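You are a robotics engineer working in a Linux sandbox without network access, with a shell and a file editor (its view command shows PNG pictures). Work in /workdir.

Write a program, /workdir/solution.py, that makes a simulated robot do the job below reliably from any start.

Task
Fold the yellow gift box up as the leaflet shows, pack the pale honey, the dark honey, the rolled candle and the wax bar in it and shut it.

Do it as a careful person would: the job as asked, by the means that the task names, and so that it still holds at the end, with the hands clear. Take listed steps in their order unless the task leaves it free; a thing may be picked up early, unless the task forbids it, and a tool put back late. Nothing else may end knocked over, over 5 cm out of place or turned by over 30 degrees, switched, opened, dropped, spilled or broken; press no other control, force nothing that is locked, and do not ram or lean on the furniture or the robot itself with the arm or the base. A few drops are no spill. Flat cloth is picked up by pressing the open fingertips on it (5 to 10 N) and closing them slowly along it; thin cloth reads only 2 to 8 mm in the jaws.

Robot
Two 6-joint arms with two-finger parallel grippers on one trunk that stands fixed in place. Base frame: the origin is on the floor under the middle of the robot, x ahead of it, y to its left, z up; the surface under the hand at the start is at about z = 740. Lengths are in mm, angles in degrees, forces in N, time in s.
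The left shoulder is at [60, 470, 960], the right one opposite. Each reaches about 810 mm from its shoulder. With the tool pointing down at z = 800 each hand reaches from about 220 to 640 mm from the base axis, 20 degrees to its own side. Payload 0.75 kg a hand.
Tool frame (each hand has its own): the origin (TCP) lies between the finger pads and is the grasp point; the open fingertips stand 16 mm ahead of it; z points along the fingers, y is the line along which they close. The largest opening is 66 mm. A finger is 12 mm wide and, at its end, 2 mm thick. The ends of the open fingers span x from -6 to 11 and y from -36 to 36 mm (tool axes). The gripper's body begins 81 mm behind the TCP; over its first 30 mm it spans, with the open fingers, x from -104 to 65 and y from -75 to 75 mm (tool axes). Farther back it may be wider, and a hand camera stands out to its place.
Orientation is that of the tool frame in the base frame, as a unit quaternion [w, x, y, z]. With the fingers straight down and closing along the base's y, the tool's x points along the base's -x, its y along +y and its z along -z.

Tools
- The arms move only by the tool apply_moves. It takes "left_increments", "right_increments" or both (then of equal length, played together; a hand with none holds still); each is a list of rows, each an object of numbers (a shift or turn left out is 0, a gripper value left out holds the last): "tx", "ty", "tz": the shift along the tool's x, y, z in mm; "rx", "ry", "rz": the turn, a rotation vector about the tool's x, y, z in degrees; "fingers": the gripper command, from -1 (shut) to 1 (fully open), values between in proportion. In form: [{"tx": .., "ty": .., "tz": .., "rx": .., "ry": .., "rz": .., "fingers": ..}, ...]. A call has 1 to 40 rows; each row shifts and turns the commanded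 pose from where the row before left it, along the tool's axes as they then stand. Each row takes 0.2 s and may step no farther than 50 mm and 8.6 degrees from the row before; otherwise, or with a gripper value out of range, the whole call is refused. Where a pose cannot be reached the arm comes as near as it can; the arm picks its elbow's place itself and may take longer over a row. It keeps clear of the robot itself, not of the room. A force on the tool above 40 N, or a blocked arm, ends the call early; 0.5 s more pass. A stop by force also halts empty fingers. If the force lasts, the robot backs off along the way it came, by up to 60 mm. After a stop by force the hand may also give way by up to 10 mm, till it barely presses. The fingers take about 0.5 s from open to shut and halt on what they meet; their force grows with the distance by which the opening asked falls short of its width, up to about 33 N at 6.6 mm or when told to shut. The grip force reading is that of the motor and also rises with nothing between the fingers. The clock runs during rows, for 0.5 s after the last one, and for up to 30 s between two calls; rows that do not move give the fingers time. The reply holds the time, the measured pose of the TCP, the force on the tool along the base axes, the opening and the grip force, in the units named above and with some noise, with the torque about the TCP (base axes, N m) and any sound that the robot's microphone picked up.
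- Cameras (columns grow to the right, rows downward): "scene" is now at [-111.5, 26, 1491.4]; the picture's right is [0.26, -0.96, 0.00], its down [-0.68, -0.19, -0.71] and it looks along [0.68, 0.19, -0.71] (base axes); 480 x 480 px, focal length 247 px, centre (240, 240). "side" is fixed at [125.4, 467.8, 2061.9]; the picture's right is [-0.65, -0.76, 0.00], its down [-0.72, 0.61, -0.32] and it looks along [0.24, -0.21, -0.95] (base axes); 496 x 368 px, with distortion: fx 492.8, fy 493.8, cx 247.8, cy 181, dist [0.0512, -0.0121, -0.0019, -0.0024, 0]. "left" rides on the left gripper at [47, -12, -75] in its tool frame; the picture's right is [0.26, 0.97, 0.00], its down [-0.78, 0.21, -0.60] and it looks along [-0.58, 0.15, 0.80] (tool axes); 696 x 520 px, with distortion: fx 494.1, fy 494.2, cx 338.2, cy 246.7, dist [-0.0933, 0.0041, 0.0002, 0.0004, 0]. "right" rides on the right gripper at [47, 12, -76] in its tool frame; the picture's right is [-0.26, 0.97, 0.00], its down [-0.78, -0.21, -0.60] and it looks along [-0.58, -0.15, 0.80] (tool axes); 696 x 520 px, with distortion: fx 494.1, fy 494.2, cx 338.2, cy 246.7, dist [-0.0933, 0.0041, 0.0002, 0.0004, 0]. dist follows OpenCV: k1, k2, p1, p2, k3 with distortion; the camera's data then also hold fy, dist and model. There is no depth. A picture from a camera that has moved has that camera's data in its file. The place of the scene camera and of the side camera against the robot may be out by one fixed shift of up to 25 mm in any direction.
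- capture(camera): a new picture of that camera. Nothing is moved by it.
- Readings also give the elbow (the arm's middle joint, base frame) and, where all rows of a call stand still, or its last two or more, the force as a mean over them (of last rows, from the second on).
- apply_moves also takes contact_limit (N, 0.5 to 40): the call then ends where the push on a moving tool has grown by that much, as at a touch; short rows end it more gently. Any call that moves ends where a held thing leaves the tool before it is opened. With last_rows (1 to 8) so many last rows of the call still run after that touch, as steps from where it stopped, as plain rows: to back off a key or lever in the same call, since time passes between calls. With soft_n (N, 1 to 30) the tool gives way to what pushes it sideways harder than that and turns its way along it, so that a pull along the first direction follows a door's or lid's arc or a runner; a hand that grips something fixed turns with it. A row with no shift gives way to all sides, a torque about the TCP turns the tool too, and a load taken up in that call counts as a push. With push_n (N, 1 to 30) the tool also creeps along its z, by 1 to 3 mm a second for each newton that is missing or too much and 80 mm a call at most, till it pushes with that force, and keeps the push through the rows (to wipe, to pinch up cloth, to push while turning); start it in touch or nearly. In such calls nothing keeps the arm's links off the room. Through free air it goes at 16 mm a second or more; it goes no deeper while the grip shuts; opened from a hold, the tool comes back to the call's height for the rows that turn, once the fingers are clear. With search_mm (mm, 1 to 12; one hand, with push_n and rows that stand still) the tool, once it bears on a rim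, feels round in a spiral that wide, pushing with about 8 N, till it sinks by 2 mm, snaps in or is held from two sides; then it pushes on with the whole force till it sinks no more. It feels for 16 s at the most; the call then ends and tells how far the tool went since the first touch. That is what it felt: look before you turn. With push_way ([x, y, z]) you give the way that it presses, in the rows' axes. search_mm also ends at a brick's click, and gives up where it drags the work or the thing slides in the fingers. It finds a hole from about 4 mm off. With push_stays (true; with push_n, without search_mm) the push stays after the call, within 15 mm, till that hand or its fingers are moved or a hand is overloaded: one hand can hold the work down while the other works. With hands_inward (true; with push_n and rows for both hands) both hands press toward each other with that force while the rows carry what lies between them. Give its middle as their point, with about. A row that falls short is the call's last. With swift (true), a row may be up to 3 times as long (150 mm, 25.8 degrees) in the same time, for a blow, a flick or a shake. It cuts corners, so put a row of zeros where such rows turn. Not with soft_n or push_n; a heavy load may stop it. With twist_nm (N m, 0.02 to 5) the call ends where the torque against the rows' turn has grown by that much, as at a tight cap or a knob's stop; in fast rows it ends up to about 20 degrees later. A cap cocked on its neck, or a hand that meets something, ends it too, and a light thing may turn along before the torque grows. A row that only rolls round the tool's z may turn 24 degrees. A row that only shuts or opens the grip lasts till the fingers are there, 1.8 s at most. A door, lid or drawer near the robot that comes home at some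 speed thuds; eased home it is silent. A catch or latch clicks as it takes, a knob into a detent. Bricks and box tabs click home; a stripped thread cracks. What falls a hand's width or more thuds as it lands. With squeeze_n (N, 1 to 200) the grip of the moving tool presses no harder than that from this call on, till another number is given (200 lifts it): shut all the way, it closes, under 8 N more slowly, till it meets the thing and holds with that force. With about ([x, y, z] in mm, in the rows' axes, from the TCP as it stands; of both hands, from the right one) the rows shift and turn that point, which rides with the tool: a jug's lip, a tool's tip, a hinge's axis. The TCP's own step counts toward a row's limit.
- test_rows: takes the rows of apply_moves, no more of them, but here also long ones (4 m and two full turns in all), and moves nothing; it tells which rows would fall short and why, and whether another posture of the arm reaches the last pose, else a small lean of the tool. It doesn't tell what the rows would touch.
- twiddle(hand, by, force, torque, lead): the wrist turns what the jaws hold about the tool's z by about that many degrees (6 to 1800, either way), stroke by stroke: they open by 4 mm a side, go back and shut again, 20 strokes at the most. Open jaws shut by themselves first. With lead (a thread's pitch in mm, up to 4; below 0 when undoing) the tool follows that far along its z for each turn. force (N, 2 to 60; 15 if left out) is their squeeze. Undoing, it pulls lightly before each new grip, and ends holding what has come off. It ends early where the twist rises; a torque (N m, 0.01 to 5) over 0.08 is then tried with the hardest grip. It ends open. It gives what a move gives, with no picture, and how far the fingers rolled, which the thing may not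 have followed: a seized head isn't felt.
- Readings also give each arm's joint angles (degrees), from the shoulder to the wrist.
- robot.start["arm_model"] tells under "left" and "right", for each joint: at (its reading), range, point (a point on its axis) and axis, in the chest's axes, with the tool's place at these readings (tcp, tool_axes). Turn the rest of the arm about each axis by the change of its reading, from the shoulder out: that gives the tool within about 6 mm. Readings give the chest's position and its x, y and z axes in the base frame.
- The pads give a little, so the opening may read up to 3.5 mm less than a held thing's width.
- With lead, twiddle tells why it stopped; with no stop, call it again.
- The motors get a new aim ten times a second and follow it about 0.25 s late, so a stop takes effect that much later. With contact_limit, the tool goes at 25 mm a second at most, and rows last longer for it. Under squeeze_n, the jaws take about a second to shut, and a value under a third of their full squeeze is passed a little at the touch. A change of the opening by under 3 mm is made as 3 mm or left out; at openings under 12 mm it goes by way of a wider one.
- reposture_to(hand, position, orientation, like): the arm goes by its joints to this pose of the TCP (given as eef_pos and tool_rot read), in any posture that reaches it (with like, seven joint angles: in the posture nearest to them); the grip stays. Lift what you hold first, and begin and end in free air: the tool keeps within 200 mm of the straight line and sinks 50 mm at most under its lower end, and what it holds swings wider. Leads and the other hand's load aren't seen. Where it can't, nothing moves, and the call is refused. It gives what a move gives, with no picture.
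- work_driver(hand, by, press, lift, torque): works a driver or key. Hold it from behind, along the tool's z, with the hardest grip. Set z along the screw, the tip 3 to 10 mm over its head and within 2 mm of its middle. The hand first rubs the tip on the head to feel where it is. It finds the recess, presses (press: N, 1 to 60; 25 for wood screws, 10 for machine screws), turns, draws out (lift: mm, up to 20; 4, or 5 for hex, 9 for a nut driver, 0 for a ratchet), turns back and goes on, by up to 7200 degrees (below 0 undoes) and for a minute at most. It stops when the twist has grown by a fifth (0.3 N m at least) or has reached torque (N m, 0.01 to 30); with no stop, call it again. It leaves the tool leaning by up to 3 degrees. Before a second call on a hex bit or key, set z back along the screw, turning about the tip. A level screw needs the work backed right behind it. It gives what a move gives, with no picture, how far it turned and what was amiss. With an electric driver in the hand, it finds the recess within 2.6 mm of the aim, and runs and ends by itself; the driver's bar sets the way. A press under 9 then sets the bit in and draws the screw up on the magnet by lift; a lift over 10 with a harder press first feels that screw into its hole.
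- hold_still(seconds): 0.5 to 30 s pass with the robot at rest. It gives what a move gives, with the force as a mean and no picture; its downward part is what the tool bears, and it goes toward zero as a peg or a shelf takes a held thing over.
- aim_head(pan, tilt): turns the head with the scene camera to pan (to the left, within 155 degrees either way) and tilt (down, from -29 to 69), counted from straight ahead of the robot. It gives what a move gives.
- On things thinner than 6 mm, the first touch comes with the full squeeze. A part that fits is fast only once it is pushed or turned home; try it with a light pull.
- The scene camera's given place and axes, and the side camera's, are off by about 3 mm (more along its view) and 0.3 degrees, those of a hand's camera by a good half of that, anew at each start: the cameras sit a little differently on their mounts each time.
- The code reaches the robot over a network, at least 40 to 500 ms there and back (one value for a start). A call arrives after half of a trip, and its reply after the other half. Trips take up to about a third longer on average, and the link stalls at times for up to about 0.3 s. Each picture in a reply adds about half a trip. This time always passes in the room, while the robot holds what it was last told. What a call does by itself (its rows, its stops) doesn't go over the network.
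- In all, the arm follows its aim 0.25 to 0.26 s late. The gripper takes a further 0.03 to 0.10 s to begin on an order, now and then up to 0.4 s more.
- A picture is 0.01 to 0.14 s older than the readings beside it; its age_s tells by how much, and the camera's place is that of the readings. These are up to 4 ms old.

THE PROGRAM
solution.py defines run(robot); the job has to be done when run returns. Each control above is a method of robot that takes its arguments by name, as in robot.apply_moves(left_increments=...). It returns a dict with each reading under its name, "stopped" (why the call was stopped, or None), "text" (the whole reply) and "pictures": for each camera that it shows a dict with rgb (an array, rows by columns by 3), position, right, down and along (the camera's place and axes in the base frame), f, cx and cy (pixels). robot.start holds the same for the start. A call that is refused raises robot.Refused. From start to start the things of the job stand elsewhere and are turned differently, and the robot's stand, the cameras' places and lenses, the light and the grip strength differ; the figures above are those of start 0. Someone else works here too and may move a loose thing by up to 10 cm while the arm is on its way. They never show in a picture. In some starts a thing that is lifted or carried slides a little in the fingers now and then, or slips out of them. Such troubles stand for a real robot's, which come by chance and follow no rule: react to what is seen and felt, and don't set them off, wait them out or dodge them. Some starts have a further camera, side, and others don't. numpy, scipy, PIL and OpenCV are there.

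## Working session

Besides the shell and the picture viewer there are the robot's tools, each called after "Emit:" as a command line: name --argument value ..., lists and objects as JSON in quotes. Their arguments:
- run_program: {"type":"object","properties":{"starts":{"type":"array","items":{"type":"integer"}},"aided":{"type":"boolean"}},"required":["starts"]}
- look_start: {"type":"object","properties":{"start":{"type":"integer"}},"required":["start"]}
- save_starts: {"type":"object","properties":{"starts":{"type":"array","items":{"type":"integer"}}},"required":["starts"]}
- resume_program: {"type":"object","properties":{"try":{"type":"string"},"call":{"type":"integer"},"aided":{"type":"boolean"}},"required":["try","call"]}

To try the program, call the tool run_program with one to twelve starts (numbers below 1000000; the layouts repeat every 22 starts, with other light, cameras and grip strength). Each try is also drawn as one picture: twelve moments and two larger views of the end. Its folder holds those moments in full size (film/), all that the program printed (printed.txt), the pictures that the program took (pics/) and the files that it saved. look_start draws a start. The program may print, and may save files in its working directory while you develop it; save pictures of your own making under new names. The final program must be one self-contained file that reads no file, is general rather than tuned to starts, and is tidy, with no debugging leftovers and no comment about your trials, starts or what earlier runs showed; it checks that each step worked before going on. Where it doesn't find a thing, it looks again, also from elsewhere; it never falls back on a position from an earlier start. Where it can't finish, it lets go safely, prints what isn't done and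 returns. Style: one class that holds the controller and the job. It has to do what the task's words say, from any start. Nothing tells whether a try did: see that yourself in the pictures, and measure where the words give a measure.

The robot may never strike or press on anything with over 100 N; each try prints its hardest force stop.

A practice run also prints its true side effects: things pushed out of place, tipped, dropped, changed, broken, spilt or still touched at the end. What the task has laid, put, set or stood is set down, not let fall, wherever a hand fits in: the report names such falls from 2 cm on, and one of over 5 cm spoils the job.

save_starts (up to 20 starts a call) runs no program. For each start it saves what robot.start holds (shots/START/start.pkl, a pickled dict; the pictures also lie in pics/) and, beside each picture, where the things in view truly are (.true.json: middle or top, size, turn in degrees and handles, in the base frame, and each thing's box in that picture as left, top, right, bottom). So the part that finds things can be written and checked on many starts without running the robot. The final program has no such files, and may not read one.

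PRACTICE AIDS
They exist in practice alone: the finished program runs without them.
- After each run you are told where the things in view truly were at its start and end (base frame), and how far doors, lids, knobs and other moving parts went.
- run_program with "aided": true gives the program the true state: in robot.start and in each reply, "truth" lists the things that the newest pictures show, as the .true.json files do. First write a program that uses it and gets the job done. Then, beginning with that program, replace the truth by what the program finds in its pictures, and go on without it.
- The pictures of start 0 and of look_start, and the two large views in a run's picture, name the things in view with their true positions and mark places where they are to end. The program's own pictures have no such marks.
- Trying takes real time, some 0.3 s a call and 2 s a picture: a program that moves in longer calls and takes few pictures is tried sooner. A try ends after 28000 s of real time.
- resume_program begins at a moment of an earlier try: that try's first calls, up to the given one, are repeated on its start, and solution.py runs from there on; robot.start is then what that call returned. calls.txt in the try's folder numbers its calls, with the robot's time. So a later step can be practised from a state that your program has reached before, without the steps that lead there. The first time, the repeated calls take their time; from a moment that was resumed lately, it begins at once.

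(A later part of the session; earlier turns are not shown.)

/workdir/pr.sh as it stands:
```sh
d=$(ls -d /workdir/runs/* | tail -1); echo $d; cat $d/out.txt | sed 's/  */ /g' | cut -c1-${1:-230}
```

```bash
cd /workdir && cat > lg <<'E'
#!/bin/bash
# ./lg NNN start from to
awk -v a=$3 -v b=$4 '{if($1 ~ /^[0-9]+$/) n=$1; if(n>=a&&n<=b) print}' /workdir/data/$1_start$2/out.txt | grep -vE "^[0-9]+ (${5:-travel|reposture})" | sed 's/  */ /g; s/\[ /[/g; s/stopped in //; s/; the commanded pose is now the [a-z]*//' | cut -c1-150
E
chmod +x lg; for s in 9 14 11 19; do grep -E "LOOK.*(low|row)=" data/099_start$s/out.txt | head -3| sed 's/  */ /g'; done; ./lg 099 9 250 254; echo; ./lg 099 19 247 264; echo;  ./lg 099 11 245 264; echo; for s in 11 14; do grep -B3 -m1 "STOP" data/099_start$s/out.txt | sed 's/  */ /g;s/stopped.*now the//'; done
```

```text
LOOK 1 [441.1 344.3 -12. ] d [-8.4 -5.8 -0.7] row=42/42
LOOK 1 [441.5 345. -12.4] d [-8.6 -6.4 -0.6] low=44/44
LOOK 1 [394.7 435.7 0.6] d [-2.4 0.4 0. ] row=46/45
LOOK 1 [394.1 436.5 1. ] d [-2.6 -0.5 0. ] low=40/40
LOOK 1 [455.8 334.3 -16.2] d [10.3 3. 0.2] row=44/43
LOOK 1 [455.5 335.3 -16.2] d [9.4 3.2 0.4] low=44/43
LOOK 4 [453.1 312. -13.2] d [ 111.3 -197.8 18.8] bw=82/74 low=42/49 lwt=0/46 liw=0/58 row=38/45
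LOOK 1 [395.7 462.5 -0.8] d [6.9 8.4 1. ] row=45/45
LOOK 1 [394. 461.7 -0.4] d [5.7 6.8 0.7] low=42/42
LOOK 3 [403. 439.3 4.8] d [ 92.7 -46.9 36.1] low=36/49 lwt=1/43 liw=1/64
251 settle [-8 189 68] e [1. 1.1 -1. ] F [0 0 -2] w 31.8 box[8 5 1]0/0 
252 settle [-8 189 68] e [-0.1 -1.3 0.6] F [6 6 -4] w 31.8 box[8 4 2]1/0 
253 grip [-8 189 68] e [-0.5 -1.5 0.8] F [6 6 -5] w 0.0 box[8 3 1]2/0 low=32
FAIL lock_side (1,) the fingers hold 0.0 mm instead of the card
254 grip [-8 189 68] e [-0.8 -2.1 0.7] F [7 6 -5] w 30.0 box[8 3 1]2/0 low=25

248 settle [-8 188 70] e [1.2 1.2 -1.7] F [1 0 -3] w 31.7 box[-6 -12 1]-0/0 
249 settle [-8 188 70] e [0.5 0.3 0.3] F [-1 0 -5] w 31.7 box[-6 -12 1]-0/0 
250 grip [-8 188 70] e [0.1 -0.1 1.4] F [0 -1 -1] w 1.8 box[-7 -12 1]-1/0 
251 lock_side [-8 51 94] e [1.9 12.3 12.5] F [-5 3 3] w 1.8 box[-6 -13 2]0/0 liw=15 lwt=42 lfe=86 low=76 lbe=86 fw=80 bw=78
252 lock_side [-8 51 94] e [2.2 -0.3 0.2] F [-4 4 5] w 1.8 box[-6 -13 2]-0/0 lwt=57
253 lock_side [-8 38 67] e [1.2 -0.5 0.2] F [4 -3 -3] w 24.4 box[-6 -13 1]-0/0 liw=13 lwt=80
254 stroke [-8 35 66] e [2.3 -0.3 2.5] F [4 -4 0] w 24.4 box[-6 -14 1]-0/0 liw=17 low=78
255 stroke [-8 36 73] e [1.9 -0.7 0.9] F [-7 -3 5] w 26.9 box[-6 -13 1]-0/0 liw=25 lwt=76 lbe=88
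256 stroke [-8 49 70] e [1.4 0.5 0.9] F [-5 -2 5] w 0.0 box[-7 -7 1]-1/0 liw=19 lwt=78 low=82
257 stroke [-8 47 70] e [1. 0.4 0.4] F [-6 2 4] w 0.0 box[-8 -5 1]-1/0 liw=21
258 stroke [-8 75 85] e [-0.4 0.3 0.3] F [3 0 -4] w 63.7 box[-9 -5 1]-1/0 
259 stroke [-8 80 62] e [1.5 1.3 -0. ] F [-6 -3 4] w 63.9 box[-7 -3 1]-1/0 lfe=88
260 stroke [-8 66 63] e [1.7 0.9 1.9] F [6 4 -2] w 44.6 box[-7 -17 1]-0/0 liw=18 low=86 lbe=89
261 stroke [-8 60 54] e [2.5 2.3 1.8] F [1 2 6] w 44.6 box[-6 -18 1]-0/0 lwt=73 liw=35 low=90 lfe=96 lbe=98 bw=80
262 stroke [-8 56 46] e [2.3 3.2 1.7] F [2 4 7] w 39.3 box[-6 -22 1]-0/0 lwt=71 liw=54 lfe=98
263 stroke [-8 82 35] e [0.7 2.9 0.4] F [2 2 5] w 24.6 box[-7 -5 1]-0/0 liw=87 lwt=69 lfe=92 lbe=92
264 stroke [-8 80 20] e [2.3 1.7 1.9] F [1 2 3] w 29.0 box[-8 -6 1]-1/0 liw=90 low=89 lfe=89 lbe=89

246 settle [-8 180 80] e [0.2 -1.4 -1.3] F [6 7 -4] w 31.8 box[-8 -6 1]-0/0 
247 settle [-8 180 80] e [-0.3 -0.9 -0.8] F [-1 -1 -5] w 31.8 box[-8 -6 1]-0/0 
248 grip [-8 180 80] e [-0.9 -0.3 -0.5] F [-3 -3 0] w 1.9 box[-9 -6 2]0/0 
249 lock_side [-8 51 94] e [0.3 0.3 0.3] F [-6 4 4] w 1.9 box[-9 -3 2]-0/0 liw=22 lwt=36 low=90 lfe=90 lbe=91 bw=79
250 lock_side [-8 38 67] e [1.2 -0. 1.9] F [6 -4 -3] w 24.5 box[-8 -4 1]-1/0 lwt=58
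251 stroke [-8 35 66] e [0.5 -0.5 1.9] F [8 -2 -2] w 24.5 box[-8 -4 1]0/0 lwt=66
252 stroke [-8 36 73] e [-0.2 -0.1 -0.1] F [-7 -2 3] w 27.0 box[-9 -5 1]0/0 liw=20 lwt=74 low=87 lbe=89
253 stroke [-8 49 70] e [-0.4 -0.1 -0.3] F [-5 -2 4] w 0.0 box[-9 -7 1]-0/0 liw=17 lwt=77
254 stroke [-8 47 70] e [-0.8 -0. -1.3] F [-7 2 3] w 0.0 box[-10 -8 1]0/0 lwt=79 lfe=88 low=83
255 stroke [-8 75 85] e [-0.6 -1.3 0.7] F [8 -3 -2] w 63.9 box[-9 -11 1]0/0 
256 stroke [-8 80 62] e [-1. -0.6 -0.8] F [-7 -3 3] w 63.9 box[-10 -11 1]0/0 low=82
257 stroke [-8 66 63] e [0.9 1.2 1.2] F [6 1 -2] w 45.6 box[-9 -15 1]0/0 low=86
258 stroke [-8 60 54] e [1.9 2.1 1.3] F [1 2 7] w 43.0 box[-7 -17 1]0/0 lwt=76 liw=32 low=90 lfe=90 lbe=98 bw=81
259 stroke [-8 55 46] e [1.9 1.9 2.4] F [2 3 7] w 39.8 box[-7 -23 1]0/0 liw=48 lfe=92 lbe=96
260 stroke [-8 81 35] e [2.9 -0.3 2. ] F [2 0 6] w 25.5 box[-8 -7 1]-1/0 lwt=73 liw=80 lfe=90 lbe=92
261 stroke [-8 80 20] e [-0.8 -0.9 0.6] F [1 1 5] w 28.2 box[-10 -7 1]-1/0 liw=86 low=89 lbe=89
262 stroke [-8 85 20] e [-0. -0.9 -1.4] F [-5 -2 3] w 19.4 box[-9 -7 1]-1/0 liw=95
263 stroke [-8 88 21] e [-1. -0.7 -1.6] F [-6 -1 1] w 15.3 box[-10 -6 2]-1/1 liw=100
264 STOP row 2 (left hand): the held thing left the tool o [-10 88 22] e [0. 0. 0.] F [0 0 0] w 14.3 box[-9 -4 3]-0/1 liw=108 lwt=66
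FAIL lock_side (1,) row 2 (left hand): the held thing left the tool

54 press [ 85 114 2] e [ 0.4 -0. -0.5] F [ 0 1 15] w 65.6 box[-11 -2 2]-0/0 
55 pry_ear [ 85 112 1] e [-0. 0.4 -0.2] F [-4 4 14] w 60.9 box[-11 -2 2]-0/0 
56 pry_ear [ 85 100 24] e [-0.2 1.1 -0.5] F [-4 13 22] w 54.6 box[-10 -2 2]0/0 lbe=57
57 STOP  measured o [ 85 102 16] e [0. 0. 0.] F [-1 0 4] w 45.6 box[-11 -5 2]-0/0 lbe=26
52 press [ 85 114 2] e [ 0.7 -0.3 -0.3] F [ 3 0 15] w 65.9 box[2 0 2]0/0 
53 pry_ear [ 85 112 1] e [ 0.7 -0.2 -0.2] F [ 1 3 16] w 61.0 box[2 0 2]0/0 
54 pry_ear [ 85 100 24] e [-1. -1.8 -0.1] F [-1 6 21] w 55.5 box[ 3 -4 2]1/0 lbe=57
55 STOP  measured o [ 84 100 18] e [0. 0. 0.] F [ 0 -1 0] w 45.8 box[ 2 -6 2]1/0 lbe=26
```

```bash
cd /workdir && ./lg 099 19 265 272 xx; awk '$1>=321 && $1<=331' runs/096_start0/out.txt 2>/dev/null | sed 's/  */ /g; s/\[ /[/g' | cut -c1-130;  awk '$1>=360 && $1<=368' runs/096_start0/out.txt 2>/dev/null| sed 's/  */ /g; s/\[ /[/g' | cut -c1-130; grep -B2 -m1 "FAIL" data/099_start19/out.txt | sed 's/  */ /g'
```

```text
265 stroke [-8 85 20] e [1.1 0.8 -0.6] F [-6 -1 3] w 23.2 box[-9 -5 2]-2/0 liw=100 lwt=65
266 stroke [-8 88 21] e [1.1 1.9 0.2] F [-5 -1 2] w 14.3 box[-7 -5 3]-1/1 liw=108
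267 STOP row 6 (left hand): the held thing left the tool o [-5 91 24] e [0. 0. 0.] F [0 -1 -1] w 10.6 box[-3 -6 4]1/2 liw=116 bw=82
FAIL lock_side (1,) row 6 (left hand): the held thing left the tool
268 grip [-5 91 24] e [-1.9 -0. -0.6] F [0 0 0] w 29.9 box[-5 3 1]0/0 liw=94 lwt=61
269 let_go [-19 93 61] e [-4.2 -3. -9.3] F [6 1 -5] w 30.1 box[-15 7 16]3/9 
270 travel [-19 93 304] e [2.3 -2.3 -6.9] F [1 -1 -5] w 30.6 box[-44 22 232]-10/39 lwt=59
271 reposture [-19 93 304] e [-19.5 -19. -1.7] F [-6 0 -5] w 30.6 box[-91 17 241]-21/58 
272 heard: thud
272 travel [-37 74 300] e [0.7 0.5 -0.7] F [-6 0 -4] w 66.0 box[-88 54 56]-36/73 fw=82 lfe=80 liw=64 lwt=43 low=49 lbe=77
321 (36, 44, 0, -39) [-8. 56. 46.] e [0.9 1.8 1.4] F [1. 3. 8.] w 39.4 g 1 box [2. -17. 1.] 0 0 liw=52 lbe=96
322 (68, 33, 0, -27) [-8. 82. 35.] e [-1.6 0.5 -0.3] F [-1. 0. 7.] w 25.9 g 1 box [0. -0. 1.] 0 0 liw=81 lwt=73 lfe=89 lbe=91
323 (66, 18, 0, -29) [-8. 80. 20.] e [1.2 -0.4 -0.1] F [1. 1. 2.] w 27.5 g 2 box [2. -1. 2.] -1 0 liw=88 lbe=89
324 (74, 18, 2, -22) [-8. 85. 20.] e [-0.2 -0.4 -0.6] F [-5. -2. 4.] w 21.4 g 1 box [-1. 1. 1.] -1 0 liw=94
325 (80, 20, 6, -15) [-8. 88. 21.] e [1.1 -0. 0.5] F [-3. -1. 1.] w 14.0 g 1 box [2. 0. 2.] 0 0 liw=106 lwt=68
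326 (85, 21, 6, -9) [-8. 90. 22.] e [-2.9 1.4 -0.4] F [2. -1. 0.] w 9.5 g 5 box [0. 1. 4.] 0 2 liw=112
327 (88, 21, 0, -4) [-8. 90. 23.] e [-1.5 -0.1 0.4] F [6. 1. 0.] w 8.3 g 25 box [-1. 1. 3.] 0 1 
328 (90, 20, 0, 0) [-8. 90. 22.] e [0. -0.1 0.3] F [-7. -0. 3.] w 8.3 g 25 box [1. -0. 2.] 0 1 
329 11 [-8. 86. 20.] e [1.4 1.9 2.5] F [-7. 4. 11.] w 11.2 g 33 box [3. -3. 3.] 0 1 liw=104 lwt=76 bw=83
330 16 [-8. 85. 20.] e [3.6 1.8 3.9] F [-6. 6. 12.] w 14.9 g 33 box [4. -6. 4.] 0 1 liw=102 lwt=78
331 text: ['heard: click, click']
331 21 [-8. 83. 20.] e [4. 1.8 5.6] F [-8. 6. 15.] w 18.4 g 33 box [5. -9. 5.] 0 2 lwt=80
360 (36, 44, 0, -39) [-8. -56. 46.] e [-1. -3.2 0.4] F [-0. -1. 5.] w 39.6 g 1 box [1. 16. 1.] 0 0 rwt=99 riw=24
361 (68, 33, 0, -27) [-8. -82. 35.] e [0.8 -3.6 0.7] F [-4. 1. 5.] w 25.7 g 1 box [2. -3. 1.] 0 0 riw=52
362 (66, 18, 0, -29) [-8. -81. 20.] e [-0.8 -1.6 0.5] F [-0. -4. 6.] w 27.2 g 2 box [-0. -1. 1.] 0 0 riw=60
363 (74, 18, 2, -22) [-8. -85. 20.] e [1.6 -1. 0.5] F [-2. -1. 4.] w 20.2 g 2 box [2. -1. 1.] 1 0 riw=84 rwt=83
364 (80, 20, 6, -15) [-8. -88. 21.] e [-0.8 -2.1 -0.6] F [-3. 0. 2.] w 16.6 g 8 box [0. -3. 3.] 1 0 riw=95 rwt=76
365 (85, 21, 6, -9) [-8. -90. 22.] e [-1. -1.4 -0.3] F [1. -1. -6.] w 12.6 g 18 box [1. -3. 3.] 0 0 riw=104 rwt=71
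366 (88, 21, 0, -4) [-8. -90. 23.] e [-1. -0.6 -1. ] F [5. -4. -5.] w 8.5 g 23 box [-0. 0. 3.] 0 1 rwt=77
367 (90, 20, 0, 0) [-8. -90. 22.] e [0.1 -1.3 -0.7] F [-2. 1. 3.] w 8.5 g 25 box [2. -1. 2.] 0 1 
368 text: ['heard: click, click']
368 11 [-8. -86. 20.] e [0.6 -1.4 4.3] F [0. -3. 5.] w 10.4 g 32 box [3. 2. 4.] 0 2 riw=97 rwt=83
168 STOP reposture_to was refused: it found no way there; nothing moved [ 21 -116 308] e [-2.1 2. -1.2] F [ 1 0 -4] w 25.1 box[-3 -3 2]-0/0 
LOOK 0 [352.7 464.2 -2.2] d [5.4 6.3 0.8] bw=76/69 rbe=-0/76
FAIL fold_ear (1, -1) reposture_to was refused: it found no way there; nothing moved
```

```bash
cd /workdir && wc src/*.py && cat src/1_geometry.py
```

```text
  297  1688 12306 src/1_geometry.py
  191  1402  9992 src/2_grips.py
  254  1805 13887 src/3_vision.py
  152  1109  8544 src/4_room.py
  337  1890 16846 src/5_motion.py
  436  2313 21646 src/6_job.py
   65   296  4523 src/dev.py
   14    81  1123 src/truth.py
 1746 10584 88867 total
"""Folds the yellow gift box, packs the honey, the candle and the wax in it and shuts it.

Lengths are in mm, angles in degrees and forces in N. A pose is a 4 x 4 matrix, and a hand's pose is that of
the point between its fingertips. The box frame lies on the table under the middle of the box's base, with x
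toward the lid and y to the left; `side` is 1 on the box's left and -1 on its right, `end` is 1 at its back
and -1 at its front.
"""
from contextlib import contextmanager, suppress
from types import SimpleNamespace

import cv2
import numpy as np
from scipy.optimize import linear_sum_assignment
from scipy.spatial import ConvexHull
from scipy.spatial.transform import Rotation

# ---------------------------------------------------------------- rigid motions

X, Y, Z = np.eye(3)
SAME = np.eye(4)


def sin(angle):
    return np.sin(np.radians(angle))


def cos(angle):
    return np.cos(np.radians(angle))


def atan2(y, x):
    return np.degrees(np.arctan2(y, x))


def acos(value):
    return np.degrees(np.arccos(np.clip(value, -1, 1)))


def wrap(angle):
    return (angle + 180) % 360 - 180


def norm(vectors):
    return np.linalg.norm(vectors, axis=-1)


def unit(vectors):
    return np.asarray(vectors, float) / np.maximum(norm(vectors), 1e-9)[..., None]


def frame(axes, origin):
    pose = np.eye(4)
    pose[:3, :3], pose[:3, 3] = axes, origin
    return pose


def shift(x=0., y=0., z=0.):
    return frame(np.eye(3), (x, y, z))


def turn(axis, angle, pivot=(0, 0, 0)):
    axes = cv2.Rodrigues(unit(axis) * np.radians(angle))[0]
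    return frame(axes, pivot - axes @ pivot)


def spin(index, angles):
    """Rotation matrices about one coordinate axis, for any array of angles."""
    axes = np.zeros(np.shape(angles) + (3, 3))
    i, j = (index + 1) % 3, (index + 2) % 3
    axes[..., index, index] = 1
    axes[..., i, i] = axes[..., j, j] = cos(angles)
    axes[..., j, i] = sin(angles)
    axes[..., i, j] = -axes[..., j, i]
    return axes


def invert(pose):
    return frame(pose[:3, :3].T, -pose[:3, :3].T @ pose[:3, 3])


def apply(poses, points):
    points = np.asarray(points, float)
    origins = poses[..., None, :3, 3] if points.ndim > 1 else poses[..., :3, 3]
    return points @ np.swapaxes(poses[..., :3, :3], -1, -2) + origins


def difference(start, goal):
    """The shift and the rotation vector that lead from one pose to another, in the axes of the first."""
    step = invert(start) @ goal
    return step[:3, 3], Rotation.from_matrix(step[:3, :3]).as_rotvec(degrees=True)


def nudge(offset, rotation):
    return shift(*offset) @ turn(rotation, norm(rotation))


def blend(start, goal, part):
    offset, rotation = difference(start, goal)
    return start @ nudge(offset * part, rotation * part)


def hand_pose(tip, along=-Z, jaws=Y):
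    """The fingers point `along` and close along `jaws`."""
    z = unit(along)
    x = unit(np.cross(jaws, z))
    return frame(np.c_[x, np.cross(z, x), z], tip)


def between(keys, count):
    """Rows of numbers that run through the key rows, with `count` steps from each to the next."""
    keys = np.array(keys, float)
    return np.vstack([keys[:1]] + [np.linspace(a, b, count + 1)[1:] for a, b in zip(keys, keys[1:])])


def lattice(*axes):
    return np.stack(np.meshgrid(*axes, indexing="ij"), -1).reshape(-1, len(axes)).astype(float)


TABLE_Z = 740.
FLIP = turn(Z, 180)


def on_table(places):
    """The poses of places (x, y, yaw) on the table."""
    places = np.asarray(places, float)
    poses = np.zeros(places.shape[:-1] + (4, 4))
    poses[..., :3, :3] = spin(2, places[..., 2])
    poses[..., :2, 3] = places[..., :2]
    poses[..., 2:, 3] = TABLE_Z, 1
    return poses


# ---------------------------------------------------------------- the arms

MOVING_JOINTS = [0, 1, 3, 4, 5, 6]
UPPER_ARM, FOREARM, HAND = np.array([59.55, 0, 300]), 300., 199.8
TIP = shift(4, 0, 16)
RESTING = np.array([0., 0, 90, 0, 90, 0])
# The joints' give: degrees of sag for each N m of weight, degrees lost to friction (at rest and for each N m),
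# and N m for each degree under a push.
SAG = np.array([0, .166, .134, .6, .4, 0])
FRICTION = np.array([.21, .63, .46, .2, .29, .31])
LOAD_FRICTION = np.array([0, .083, 0, .107, .18, 0])
STIFFNESS = np.array([2.5, 4.2, 7, .8, 2.5, .5])
# How far the readings may be off: six joint zeros, the shoulder's place, the camera's place and its turn.
ERROR_SPREAD = np.r_[[3.] * 6, 8, 8, 3, [2.] * 3, [.2] * 3]
# Corners of the fingers, their rail, the motor mount, the camera and the wrist.
HAND_CORNERS = np.vstack([lattice((-6, 6), (-36, 36), (0,)), lattice((-9, 9), (-44, 44), (-28,)),
                          lattice((-29, 21), (-75, 75), (-97, -127)), lattice((-108,), (-28, 28), (-97, -135)),
                          lattice((61,), (-35, 0, 35), (-78, -125)), lattice((-39, 31), (-40, 40), (-240,))])


def chain(arm, q):
    """The TCP's pose at these joint angles, a point on each joint's axis, and the axes."""
    waist = spin(2, arm.sign * q[0])
    upper = waist @ spin(1, q[1])
    fore = upper @ spin(1, q[2])
    rolled = fore @ spin(2, arm.sign * q[3])
    tool = rolled @ spin(1, q[4]) @ spin(2, arm.sign * q[5])
    elbow = arm.shoulder + upper @ UPPER_ARM
    wrist = elbow + fore[:, 2] * FOREARM
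    points = [arm.shoulder, arm.shoulder, elbow, elbow + fore[:, 2] * 200, wrist, wrist + tool[:, 2] * 105]
    axes = [arm.sign * Z, waist[:, 1], waist[:, 1], arm.sign * fore[:, 2], rolled[:, 1], arm.sign * tool[:, 2]]
    return frame(tool, wrist + tool[:, 2] * HAND), np.array(points), np.array(axes)


def joints_for(arm, tcp, bend):
    """Joint angles for any array of TCP poses, with the wrist bent forward (1) or back (-1)."""
    wrist = tcp[..., :3, 3] - tcp[..., :3, 2] * HAND - arm.shoulder
    span, upper, offset = norm(wrist), norm(UPPER_ARM), atan2(UPPER_ARM[0], UPPER_ARM[2])
    waist = atan2(wrist[..., 1], wrist[..., 0])
    shoulder = (atan2(norm(wrist[..., :2]), wrist[..., 2]) - offset
                - acos((upper ** 2 + span ** 2 - FOREARM ** 2) / (2 * upper * span)))
    elbow = 180 + offset - acos((upper ** 2 + FOREARM ** 2 - span ** 2) / (2 * upper * FOREARM))
    rest = spin(1, -shoulder - elbow) @ spin(2, -waist) @ tcp[..., :3, :3]
    roll, pitch = atan2(bend * rest[..., 1, 2], bend * rest[..., 0, 2]), bend * acos(rest[..., 2, 2])
    rest = spin(1, -pitch) @ spin(2, -roll) @ rest
    twist = atan2(rest[..., 1, 0], rest[..., 0, 0])
    return np.stack([arm.sign * waist, shoulder, elbow, arm.sign * roll, pitch, arm.sign * twist], -1)


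def nearest_joints(arm, tcp, like):
    options = [like + wrap(joints_for(arm, tcp, bend) - like) for bend in (1, -1)]
    return min(options, key=lambda q: np.abs(q - like).sum())


def tip_at(arm, q):
    """Where the fingertips truly are when the motors read q."""
    return shift(*arm.errors[6:9]) @ chain(arm, q + arm.errors[:6])[0] @ TIP


def posture_for(arm, pose, like):
    """What the motors have to read for the fingertips to be at the pose."""
    tcp = shift(*-arm.errors[6:9]) @ pose @ invert(TIP)
    return nearest_joints(arm, tcp, like + arm.errors[:6]) - arm.errors[:6]


def leeway(arm, paths, bend):
    """How many degrees the joints keep from their ends and from stretched postures along each path."""
    q = joints_for(arm, shift(*-arm.errors[6:9]) @ paths @ invert(TIP), bend)
    q = np.unwrap(q, period=360, axis=-2) - arm.errors[:6]
    spare = np.concatenate([q - arm.limits[:, 0], arm.limits[:, 1] - q, abs(q[..., 4:5]) - 4, q[..., 2:3] - 20], -1)
    return spare.min((-1, -2)), q[..., 0, :]


def weight_torques(arm, q):
    tcp, points, axes = chain(arm, q)
    middles = points[1:5] + (points[2:] - points[1:5]) * np.array([[.7], [.55], [.5], [.5]])
    middles = np.vstack([middles, apply(tcp, [-12, 0, -110])])
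    weights = np.outer([.8, .32, .41, .12, .7], -9.81e-3 * Z)
    return np.array([0] + [axes[j] @ np.cross(middles[j - 1:] - points[j], weights[j - 1:]).sum(0) for j in range(1, 6)])


# ---------------------------------------------------------------- the box

CARD = 2.8


def blank_panels():
    """Each panel of the flat blank: its parent, a point on its crease, the crease's direction and its outline."""
    def mirrored(*half):
        return list(half) + [(x, -y) for x, y in half[::-1]]

    panels = {
        "base": (None, (0, 0), Z, mirrored((-56.5, 93.3), (56.5, 93.3))),
        "front": ("base", (-56.5, 0), Y, mirrored((-56.5, 90), (-119.3, 90))),
        "back": ("base", (56.5, 0), -Y, mirrored((56.5, 90), (119.5, 90))),
        "lid": ("back", (119.5, 0), -Y, mirrored((119.5, 82), (229.2, 82))),
        "tuck": ("lid", (229.2, 0), -Y,
                 mirrored((229.2, 78.2), (265, 78.2), (273.1, 76.7), (280.4, 72.2), (285.3, 65.6), (287.6, 55.2)))}
    ear = np.array([(59.8, 90), (117.3, 90), (115.8, 117.2), (102.3, 142.7), (64.3, 142.7), (60, 138.5)])
    wing = [(122.8, 82), (123.9, 91), (127.7, 100), (134.3, 109.6), (143.8, 118.9), (157.5, 129.3), (169.2, 136.4),
            (204.3, 136.4), (223.6, 82)]
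    flaps = [("front ear", "front", ear * (-1, 1)), ("back ear", "back", ear), ("wing", "lid", wing),
             ("outer", "base", [(-58.2, 93.3), (58.2, 93.3), (58.2, 156.3), (-58.2, 156.3)]),
             ("top", "outer", [(-54, 156.3), (54, 156.3), (54, 163.2), (-54, 163.2)]),
             ("inner", "top", [(-53.9, 163.2), (53.9, 163.2), (51, 224.4), (-51, 224.4)])]
    for side in (1, -1):
        for name, parent, outline in flaps:
            outline = np.array(outline) * (1, side)
            panels[name, side] = (parent if parent in panels else (parent, side), outline[0], side * X, outline)
    for name, (parent, pivot, axis, outline) in panels.items():
        outline = np.array(outline, float)
        outline = outline[::int(np.sign(cv2.contourArea(outline.astype(np.float32), True)))]
        outward = unit((np.roll(outline, -1, 0) - outline) @ [[0, -1], [1, 0]])
        panels[name] = SimpleNamespace(parent=parent, pivot=np.r_[pivot, CARD / 2], axis=axis, outward=outward,
                                       corners=np.c_[outline, np.full(len(outline), CARD / 2)],
                                       reach=(outline * outward).sum(1))
        panels[name].moved_by = [name] + (panels[parent].moved_by if parent else [])
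    return panels


PANELS = blank_panels()
CREASES = list(PANELS)[1:]
STATE = ["x", "y", "yaw"] + CREASES
MOVED_BY = np.array([[key not in PANELS or key in panel.moved_by for key in STATE] for panel in PANELS.values()])


def edge_samples():
    """Rows of panel number, x, y, outward x, outward y, and whether the card is cut (1) or slotted (2) there."""
    rows = []
    for number, (name, panel) in enumerate(PANELS.items()):
        for start, stop, outward in zip(panel.corners[:, :2], np.roll(panel.corners[:, :2], -1, 0), panel.outward):
            count = max(1, int(norm(stop - start) / 5))
            for point in start + np.outer((np.arange(count) + .5) / count, stop - start):
                creased = any((other.outward @ (point + .3 * outward) < other.reach).all() for other in PANELS.values())
                notch = name == "front" and abs(point[1]) < 13 and not creased
                tab = abs(point[1]) > 224 and 17 < abs(point[0]) < 43
                if not notch and not tab:
                    rows.append([number, *point, *outward, not creased])
    for end, side, x, wall in lattice((1, -1), (1, -1), (21, 25, 30, 35, 39), (1, -1)):
        rows.append([0, end * x, side * (87 - 2.3 * wall), 0, side * wall, 2])
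    return np.array(rows, float)


EDGES = edge_samples()
EDGE_PANEL = EDGES[:, 0].astype(int)


def folded(name, angles):
    """Takes points of the flat blank to where they are in the box frame when the creases stand at these angles."""
    panel = PANELS[name]
    return SAME if name == "base" else folded(panel.parent, angles) @ turn(panel.axis, angles.get(name, 0), panel.pivot)


def panel_poses(state):
    poses = {"base": on_table([state["x"], state["y"], state["yaw"]])}
    for name in CREASES:
        panel = PANELS[name]
        poses[name] = poses[panel.parent] @ turn(panel.axis, state[name], panel.pivot)
    return np.array(list(poses.values()))


def box_corners(angles):
    return np.vstack([apply(folded(name, angles), panel.corners) for name, panel in PANELS.items()])
```

```bash
cd /workdir && cat src/2_grips.py
```

```text
# ---------------------------------------------------------------- the hand's ways round the box, in the box frame

WALL = {1: "back", -1: "front"}
EAR = {1: "back ear", -1: "front ear"}
UPRIGHT = 89.3
HOLDING = (93, 86, 100)
EARS_IN = {"front": 85, "back": 72, **{(ear, side): 80 for ear in EAR.values() for side in (1, -1)}}
TRAY = {crease: UPRIGHT for crease in CREASES if "lid" not in PANELS[crease].moved_by}


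def drum(radius, heights):
    return np.array([(radius * cos(angle), radius * sin(angle), z) for angle, z in lattice(range(0, 360, 15), heights)])


# Each thing's yellow part, its width, where it is gripped, how far the hand leans, and its place in the box.
GOODS = {"pale honey": SimpleNamespace(solid=drum(19.3, (30, 39)), width=40, grip=(3, 0, 20), lean=36, slot=(25, -40)),
         "dark honey": SimpleNamespace(solid=drum(19.3, (30, 39)), width=40, grip=(3, 0, 20), lean=36, slot=(25, 11)),
         "rolled candle": SimpleNamespace(solid=drum(16, (0, 34)), width=32, grip=(4, 0, 17), lean=25, slot=(-9, -15)),
         "wax bar": SimpleNamespace(solid=lattice((-21.5, 21.5), (-12.5, 12.5), (0, 20)), width=26, grip=(0, 0, 6), lean=27,
                                    slot=(3, 48))}


def steering_grip():
    """Both fingertips on the flat left back ear, 57 mm apart."""
    return hand_pose((88, 116.5, CARD), jaws=(-44, 39, 0))


def carrying_grip():
    return folded("front", {"front": 87}) @ hand_pose((-76.5, 0, CARD / 2), X, Z)


def prying_pose(end, height, lean, width):
    """One fingertip is on the flat wall beside its left ear, and the hand leans about that fingertip."""
    return turn(X, lean, (0, 79.5, height)) @ hand_pose((85 * end, 81.5 + width / 2, height))


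def wall_pose(end, wall, ear):
    """Holds the left ear of a wall."""
    pose = hand_pose((98 * end, 122, CARD / 2), (-cos(52) * end, -sin(52), 0), end * Z)
    return folded((EAR[end], 1), {WALL[end]: wall, (EAR[end], 1): ear}) @ pose


def wall_path(end, start, stop):
    """Swings a wall by its ear, which is bent so that the hand stays above the table."""
    keys = np.array([(0, 48, 0), (20, 42, 0), (40, 33, 0), (60, 22, 0), (80, 8, -1), (100, -5, -2), (120, -15, -2), (154, -24, -2)])
    walls = np.linspace(start, stop, int(abs(stop - start) / 20) + 2)
    ears, drops = (np.interp(walls, keys[:, 0], keys[:, column]) for column in (1, 2))
    return [shift(z=drop) @ wall_pose(end, wall, ear) for wall, ear, drop in zip(walls, ears, drops)]


def ear_pose(end, side, outward, away, roll, width):
    """One fingertip pins the flat side wall while the other sweeps the ear in; the hand leans outward and away."""
    gap, beyond = (44, 38.5) if end > 0 else (42, 41)
    up = unit((-end * sin(away) / cos(away), side * sin(outward) / cos(outward), 1))
    jaws = np.array([end * cos(roll), -side * sin(roll), 0])
    jaws = unit(jaws - Z * (jaws @ up) / up[2])
    pose = hand_pose((end * (56.5 - gap), side * (90 + beyond), CARD) + jaws * width / 2, -up, side * jaws)
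    return shift(z=5.2 * abs(pose[2, 0]) + 2 * max(jaws[2], 0)) @ pose


def ear_stages(end, count):
    if end > 0:
        return between([(46, -3, 5, 66), (46, 0, 12, 27), (42, 22, 36, 24), (26, 28, 54, 32), (8, 27, 60, 66)], count)
    return between([(36, -2, 4, 66), (36, 2, 12, 27), (33, 16, 30, 26), (22, 22, 50, 28), (2, 18, 60, 66)], count)


def rocking_grip(side, angle):
    return folded("front", {"front": angle}) @ hand_pose((-76.5, -20 * side, CARD / 2), (cos(25), side * sin(25), 0), -side * Z)


def rocked(side, roll):
    """The box rolled over the crease of a side wall that lies on the table."""
    return turn(-Y, np.interp(roll, (40, 90), (0, 22)), (-58.2, 0, 0)) @ turn(-side * X, roll, (0, 93.3 * side, CARD / 2))


def back_ear_grip(side, wall, ear):
    pose = hand_pose((100.5, 121 * side, CARD / 2), (-cos(39), -side * sin(39), 0), -side * Z)
    return folded(("back ear", side), {"back": wall, ("back ear", side): ear}) @ pose


def side_pose(side, y, z, lean, width=0):
    """Puts the outer fingertip (the inner one if width is negative) at y and z, the hand leaning outward."""
    return (shift(-8, side * y, z) @ turn(X, -side * lean)
            @ hand_pose((0, -side * width / 2, 5.2 * sin(22)), (sin(22), 0, -cos(22))))


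def side_path(side, outer, top, inner):
    """Holds the inner wall, and with it raises the outer wall and begins to roll over it."""
    path = []
    for outer, top, inner in between([(outer, top, inner), (70, 8, 8), (83, 21, 13), (88, 44, 17)], 4):
        slopes = np.cumsum([outer, top, inner])
        lengths = np.array([63, 6.9, 45])
        path.append(side_pose(side, 93.3 + lengths @ cos(slopes), CARD / 2 + lengths @ sin(slopes), 90 - slopes[2]))
    return path


def goods_grip(name, foot, heading, lean):
    return shift(*foot) @ turn(Z, heading) @ hand_pose(GOODS[name].grip, (sin(lean), 0, -cos(lean)))


def packing_path(name):
    """Comes in over the right wall and down to the thing's place."""
    pose = goods_grip(name, (*GOODS[name].slot, CARD), 0, GOODS[name].lean)
    return [shift(-20, -170 - pose[1, 3], 75) @ pose, shift(-10, 0, 75) @ pose, shift(z=45) @ pose, pose]


def holding_pose(heading):
    """The shut right hand, lying nearly flat, bears on the right wall."""
    return hand_pose((-5, -79, 68), (cos(heading) * sin(70), sin(heading) * sin(70), -cos(70)), Z)


def holding_path(pose):
    back = unit(pose[:3, 2] * (-1, -1, 0))
    return np.array([shift(*280 * back + 130 * Z) @ pose, shift(z=50) @ pose @ shift(z=-100), shift(z=5) @ pose @ shift(z=-70)])


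def wing_pose(side, angle, lid=0):
    pose = hand_pose((195.6, 130 * side, CARD / 2), (-cos(18), -side * sin(18), 0), -side * Z)
    return folded(("wing", side), {"back": UPRIGHT, "lid": lid, ("wing", side): angle}) @ pose


def tuck_pose(angle, slant, lid=0):
    pose = hand_pose((273.2, 0, CARD / 2), (-cos(slant), -sin(slant), 0), Z)
    return folded("tuck", {"back": UPRIGHT, "lid": lid, "tuck": angle}) @ pose


def closing_path(tuck, count):
    """Poses and widths: one finger on the lid and one on the tuck flap curl the flap in and lead it behind the front wall."""
    keys = [(0, tuck - 12, 5, 30, 0), (0, tuck, 10, 30, 0), (12, 70, 25, 15, 0), (16, 90, 38, 4, 0), (18, 108, 42, 0, 0),
            (35, 108, 42, -1, 4), (55, 108, 42, -1, 9), (66, 108, 42, -1, 12)]
    poses, widths = [], []
    for lid, tuck, behind, gap, ahead in between(keys, count):
        angles = {"back": UPRIGHT, "lid": lid, "tuck": tuck}
        on_lid, on_tuck = apply(folded("lid", angles), (229.2 - behind, 0, -gap)), apply(folded("tuck", angles), (267.2, 0, 0))
        jaws = unit(on_lid - on_tuck)
        widths.append(min(66, norm(on_lid - on_tuck)))
        poses.append(shift(ahead) @ hand_pose(on_tuck + jaws * widths[-1] / 2, np.cross(Y, jaws), jaws))
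    return poses, widths


def lid_pose(lid, lean, width):
    """The rear fingertip on the lid."""
    spot = apply(folded("lid", {"back": UPRIGHT, "lid": lid}), (187.2, 0, 0)) + 12 * X
    return shift(*spot) @ turn(Y, -lean) @ hand_pose((-width / 2, 0, 0), jaws=X)


def stage(paths, shapes, helping=(), enough=30):
    """What a stage of the job needs of the box's place: one path of each group in reach, and free room.

    The paths are the left hand's, and `helping` are the right hand's.
    """
    groups = [(hand, np.array(group).reshape(-1, *np.shape(group)[-3:]))
              for hand, some in (("left", paths), ("right", helping)) for group in some]
    room = np.vstack(shapes + [apply(group[0], HAND_CORNERS).reshape(-1, 3) for _, group in groups])
    return SimpleNamespace(groups=groups, room=room[np.unique(room // 15, axis=0, return_index=True)[1]], enough=enough)


def either_way(path):
    return [path, [pose @ FLIP for pose in path]]


def stages():
    def prying(end):
        return [prying_pose(end, 70, 0, 66)] + [prying_pose(end, 2, lean, 61) for lean in (0, 15, 30, 47)]

    carrying = either_way([carrying_grip()])
    flaps_up = {**EARS_IN, ("outer", 1): 44, ("outer", -1): 44}
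    return {
        "back wall": stage([prying(1), [shift(0, 22, 0) @ wall_pose(1, 0, 48)] + wall_path(1, 0, 120)],
                           [box_corners({"back": angle}) for angle in (0, 30, 120)], enough=15),
        "front wall": stage([wall_path(1, 90, 154), prying(-1), [shift(0, 22, 0) @ wall_pose(-1, 0, 48)] + wall_path(-1, 0, 154),
                             carrying], [box_corners({"back": back, "front": front}) for back, front in ((147, 0), (80, 25))]),
        "ears": stage([[ear_pose(end, side, *keys) for keys in ear_stages(end, 3)] for end in (1, -1) for side in (1, -1)]
                      + [carrying], [box_corners(EARS_IN)]),
        "rocking": stage([[rocked(side, roll) @ rocking_grip(side, 90) for roll in range(0, 93, 23)] for side in (1, -1)],
                         [box_corners(EARS_IN)] + [apply(rocked(side, roll), box_corners({**EARS_IN, ("outer", side): roll}))
                                                   for side in (1, -1) for roll in (45, 70, 92)]),
        "sides": stage([side_path(side, 42, 0, 0) + [side_pose(side, 50, 65, lean) for lean in (-40, -20, 0, 15)]
                        + [side_pose(side, 88, 18, lean) for lean in (6, -21)] for side in (1, -1)]
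                       + [[back_ear_grip(1, 72, 78), back_ear_grip(1, 92, 90)], carrying], [box_corners(flaps_up)]),
        "packing": stage([packing_path(name) for name in GOODS] + [carrying],
                         [box_corners(TRAY), lattice((-100, -50, 0, 50), (-130, -160), [20])]),
        "lid": stage([[wing_pose(side, angle) for angle in range(0, 165, 20)] for side in (1, -1)]
                     + [sum((either_way([tuck_pose(angle, slant) for angle in range(0, 101, 10)]) for slant in (0, 25, -25)), []),
                        either_way(closing_path(56, 1)[0] + [lid_pose(89, -8, 66)]), carrying], [box_corners(TRAY)],
                     helping=[[[holding_pose(heading)] for heading in HOLDING]])}


STAGES = stages()
```

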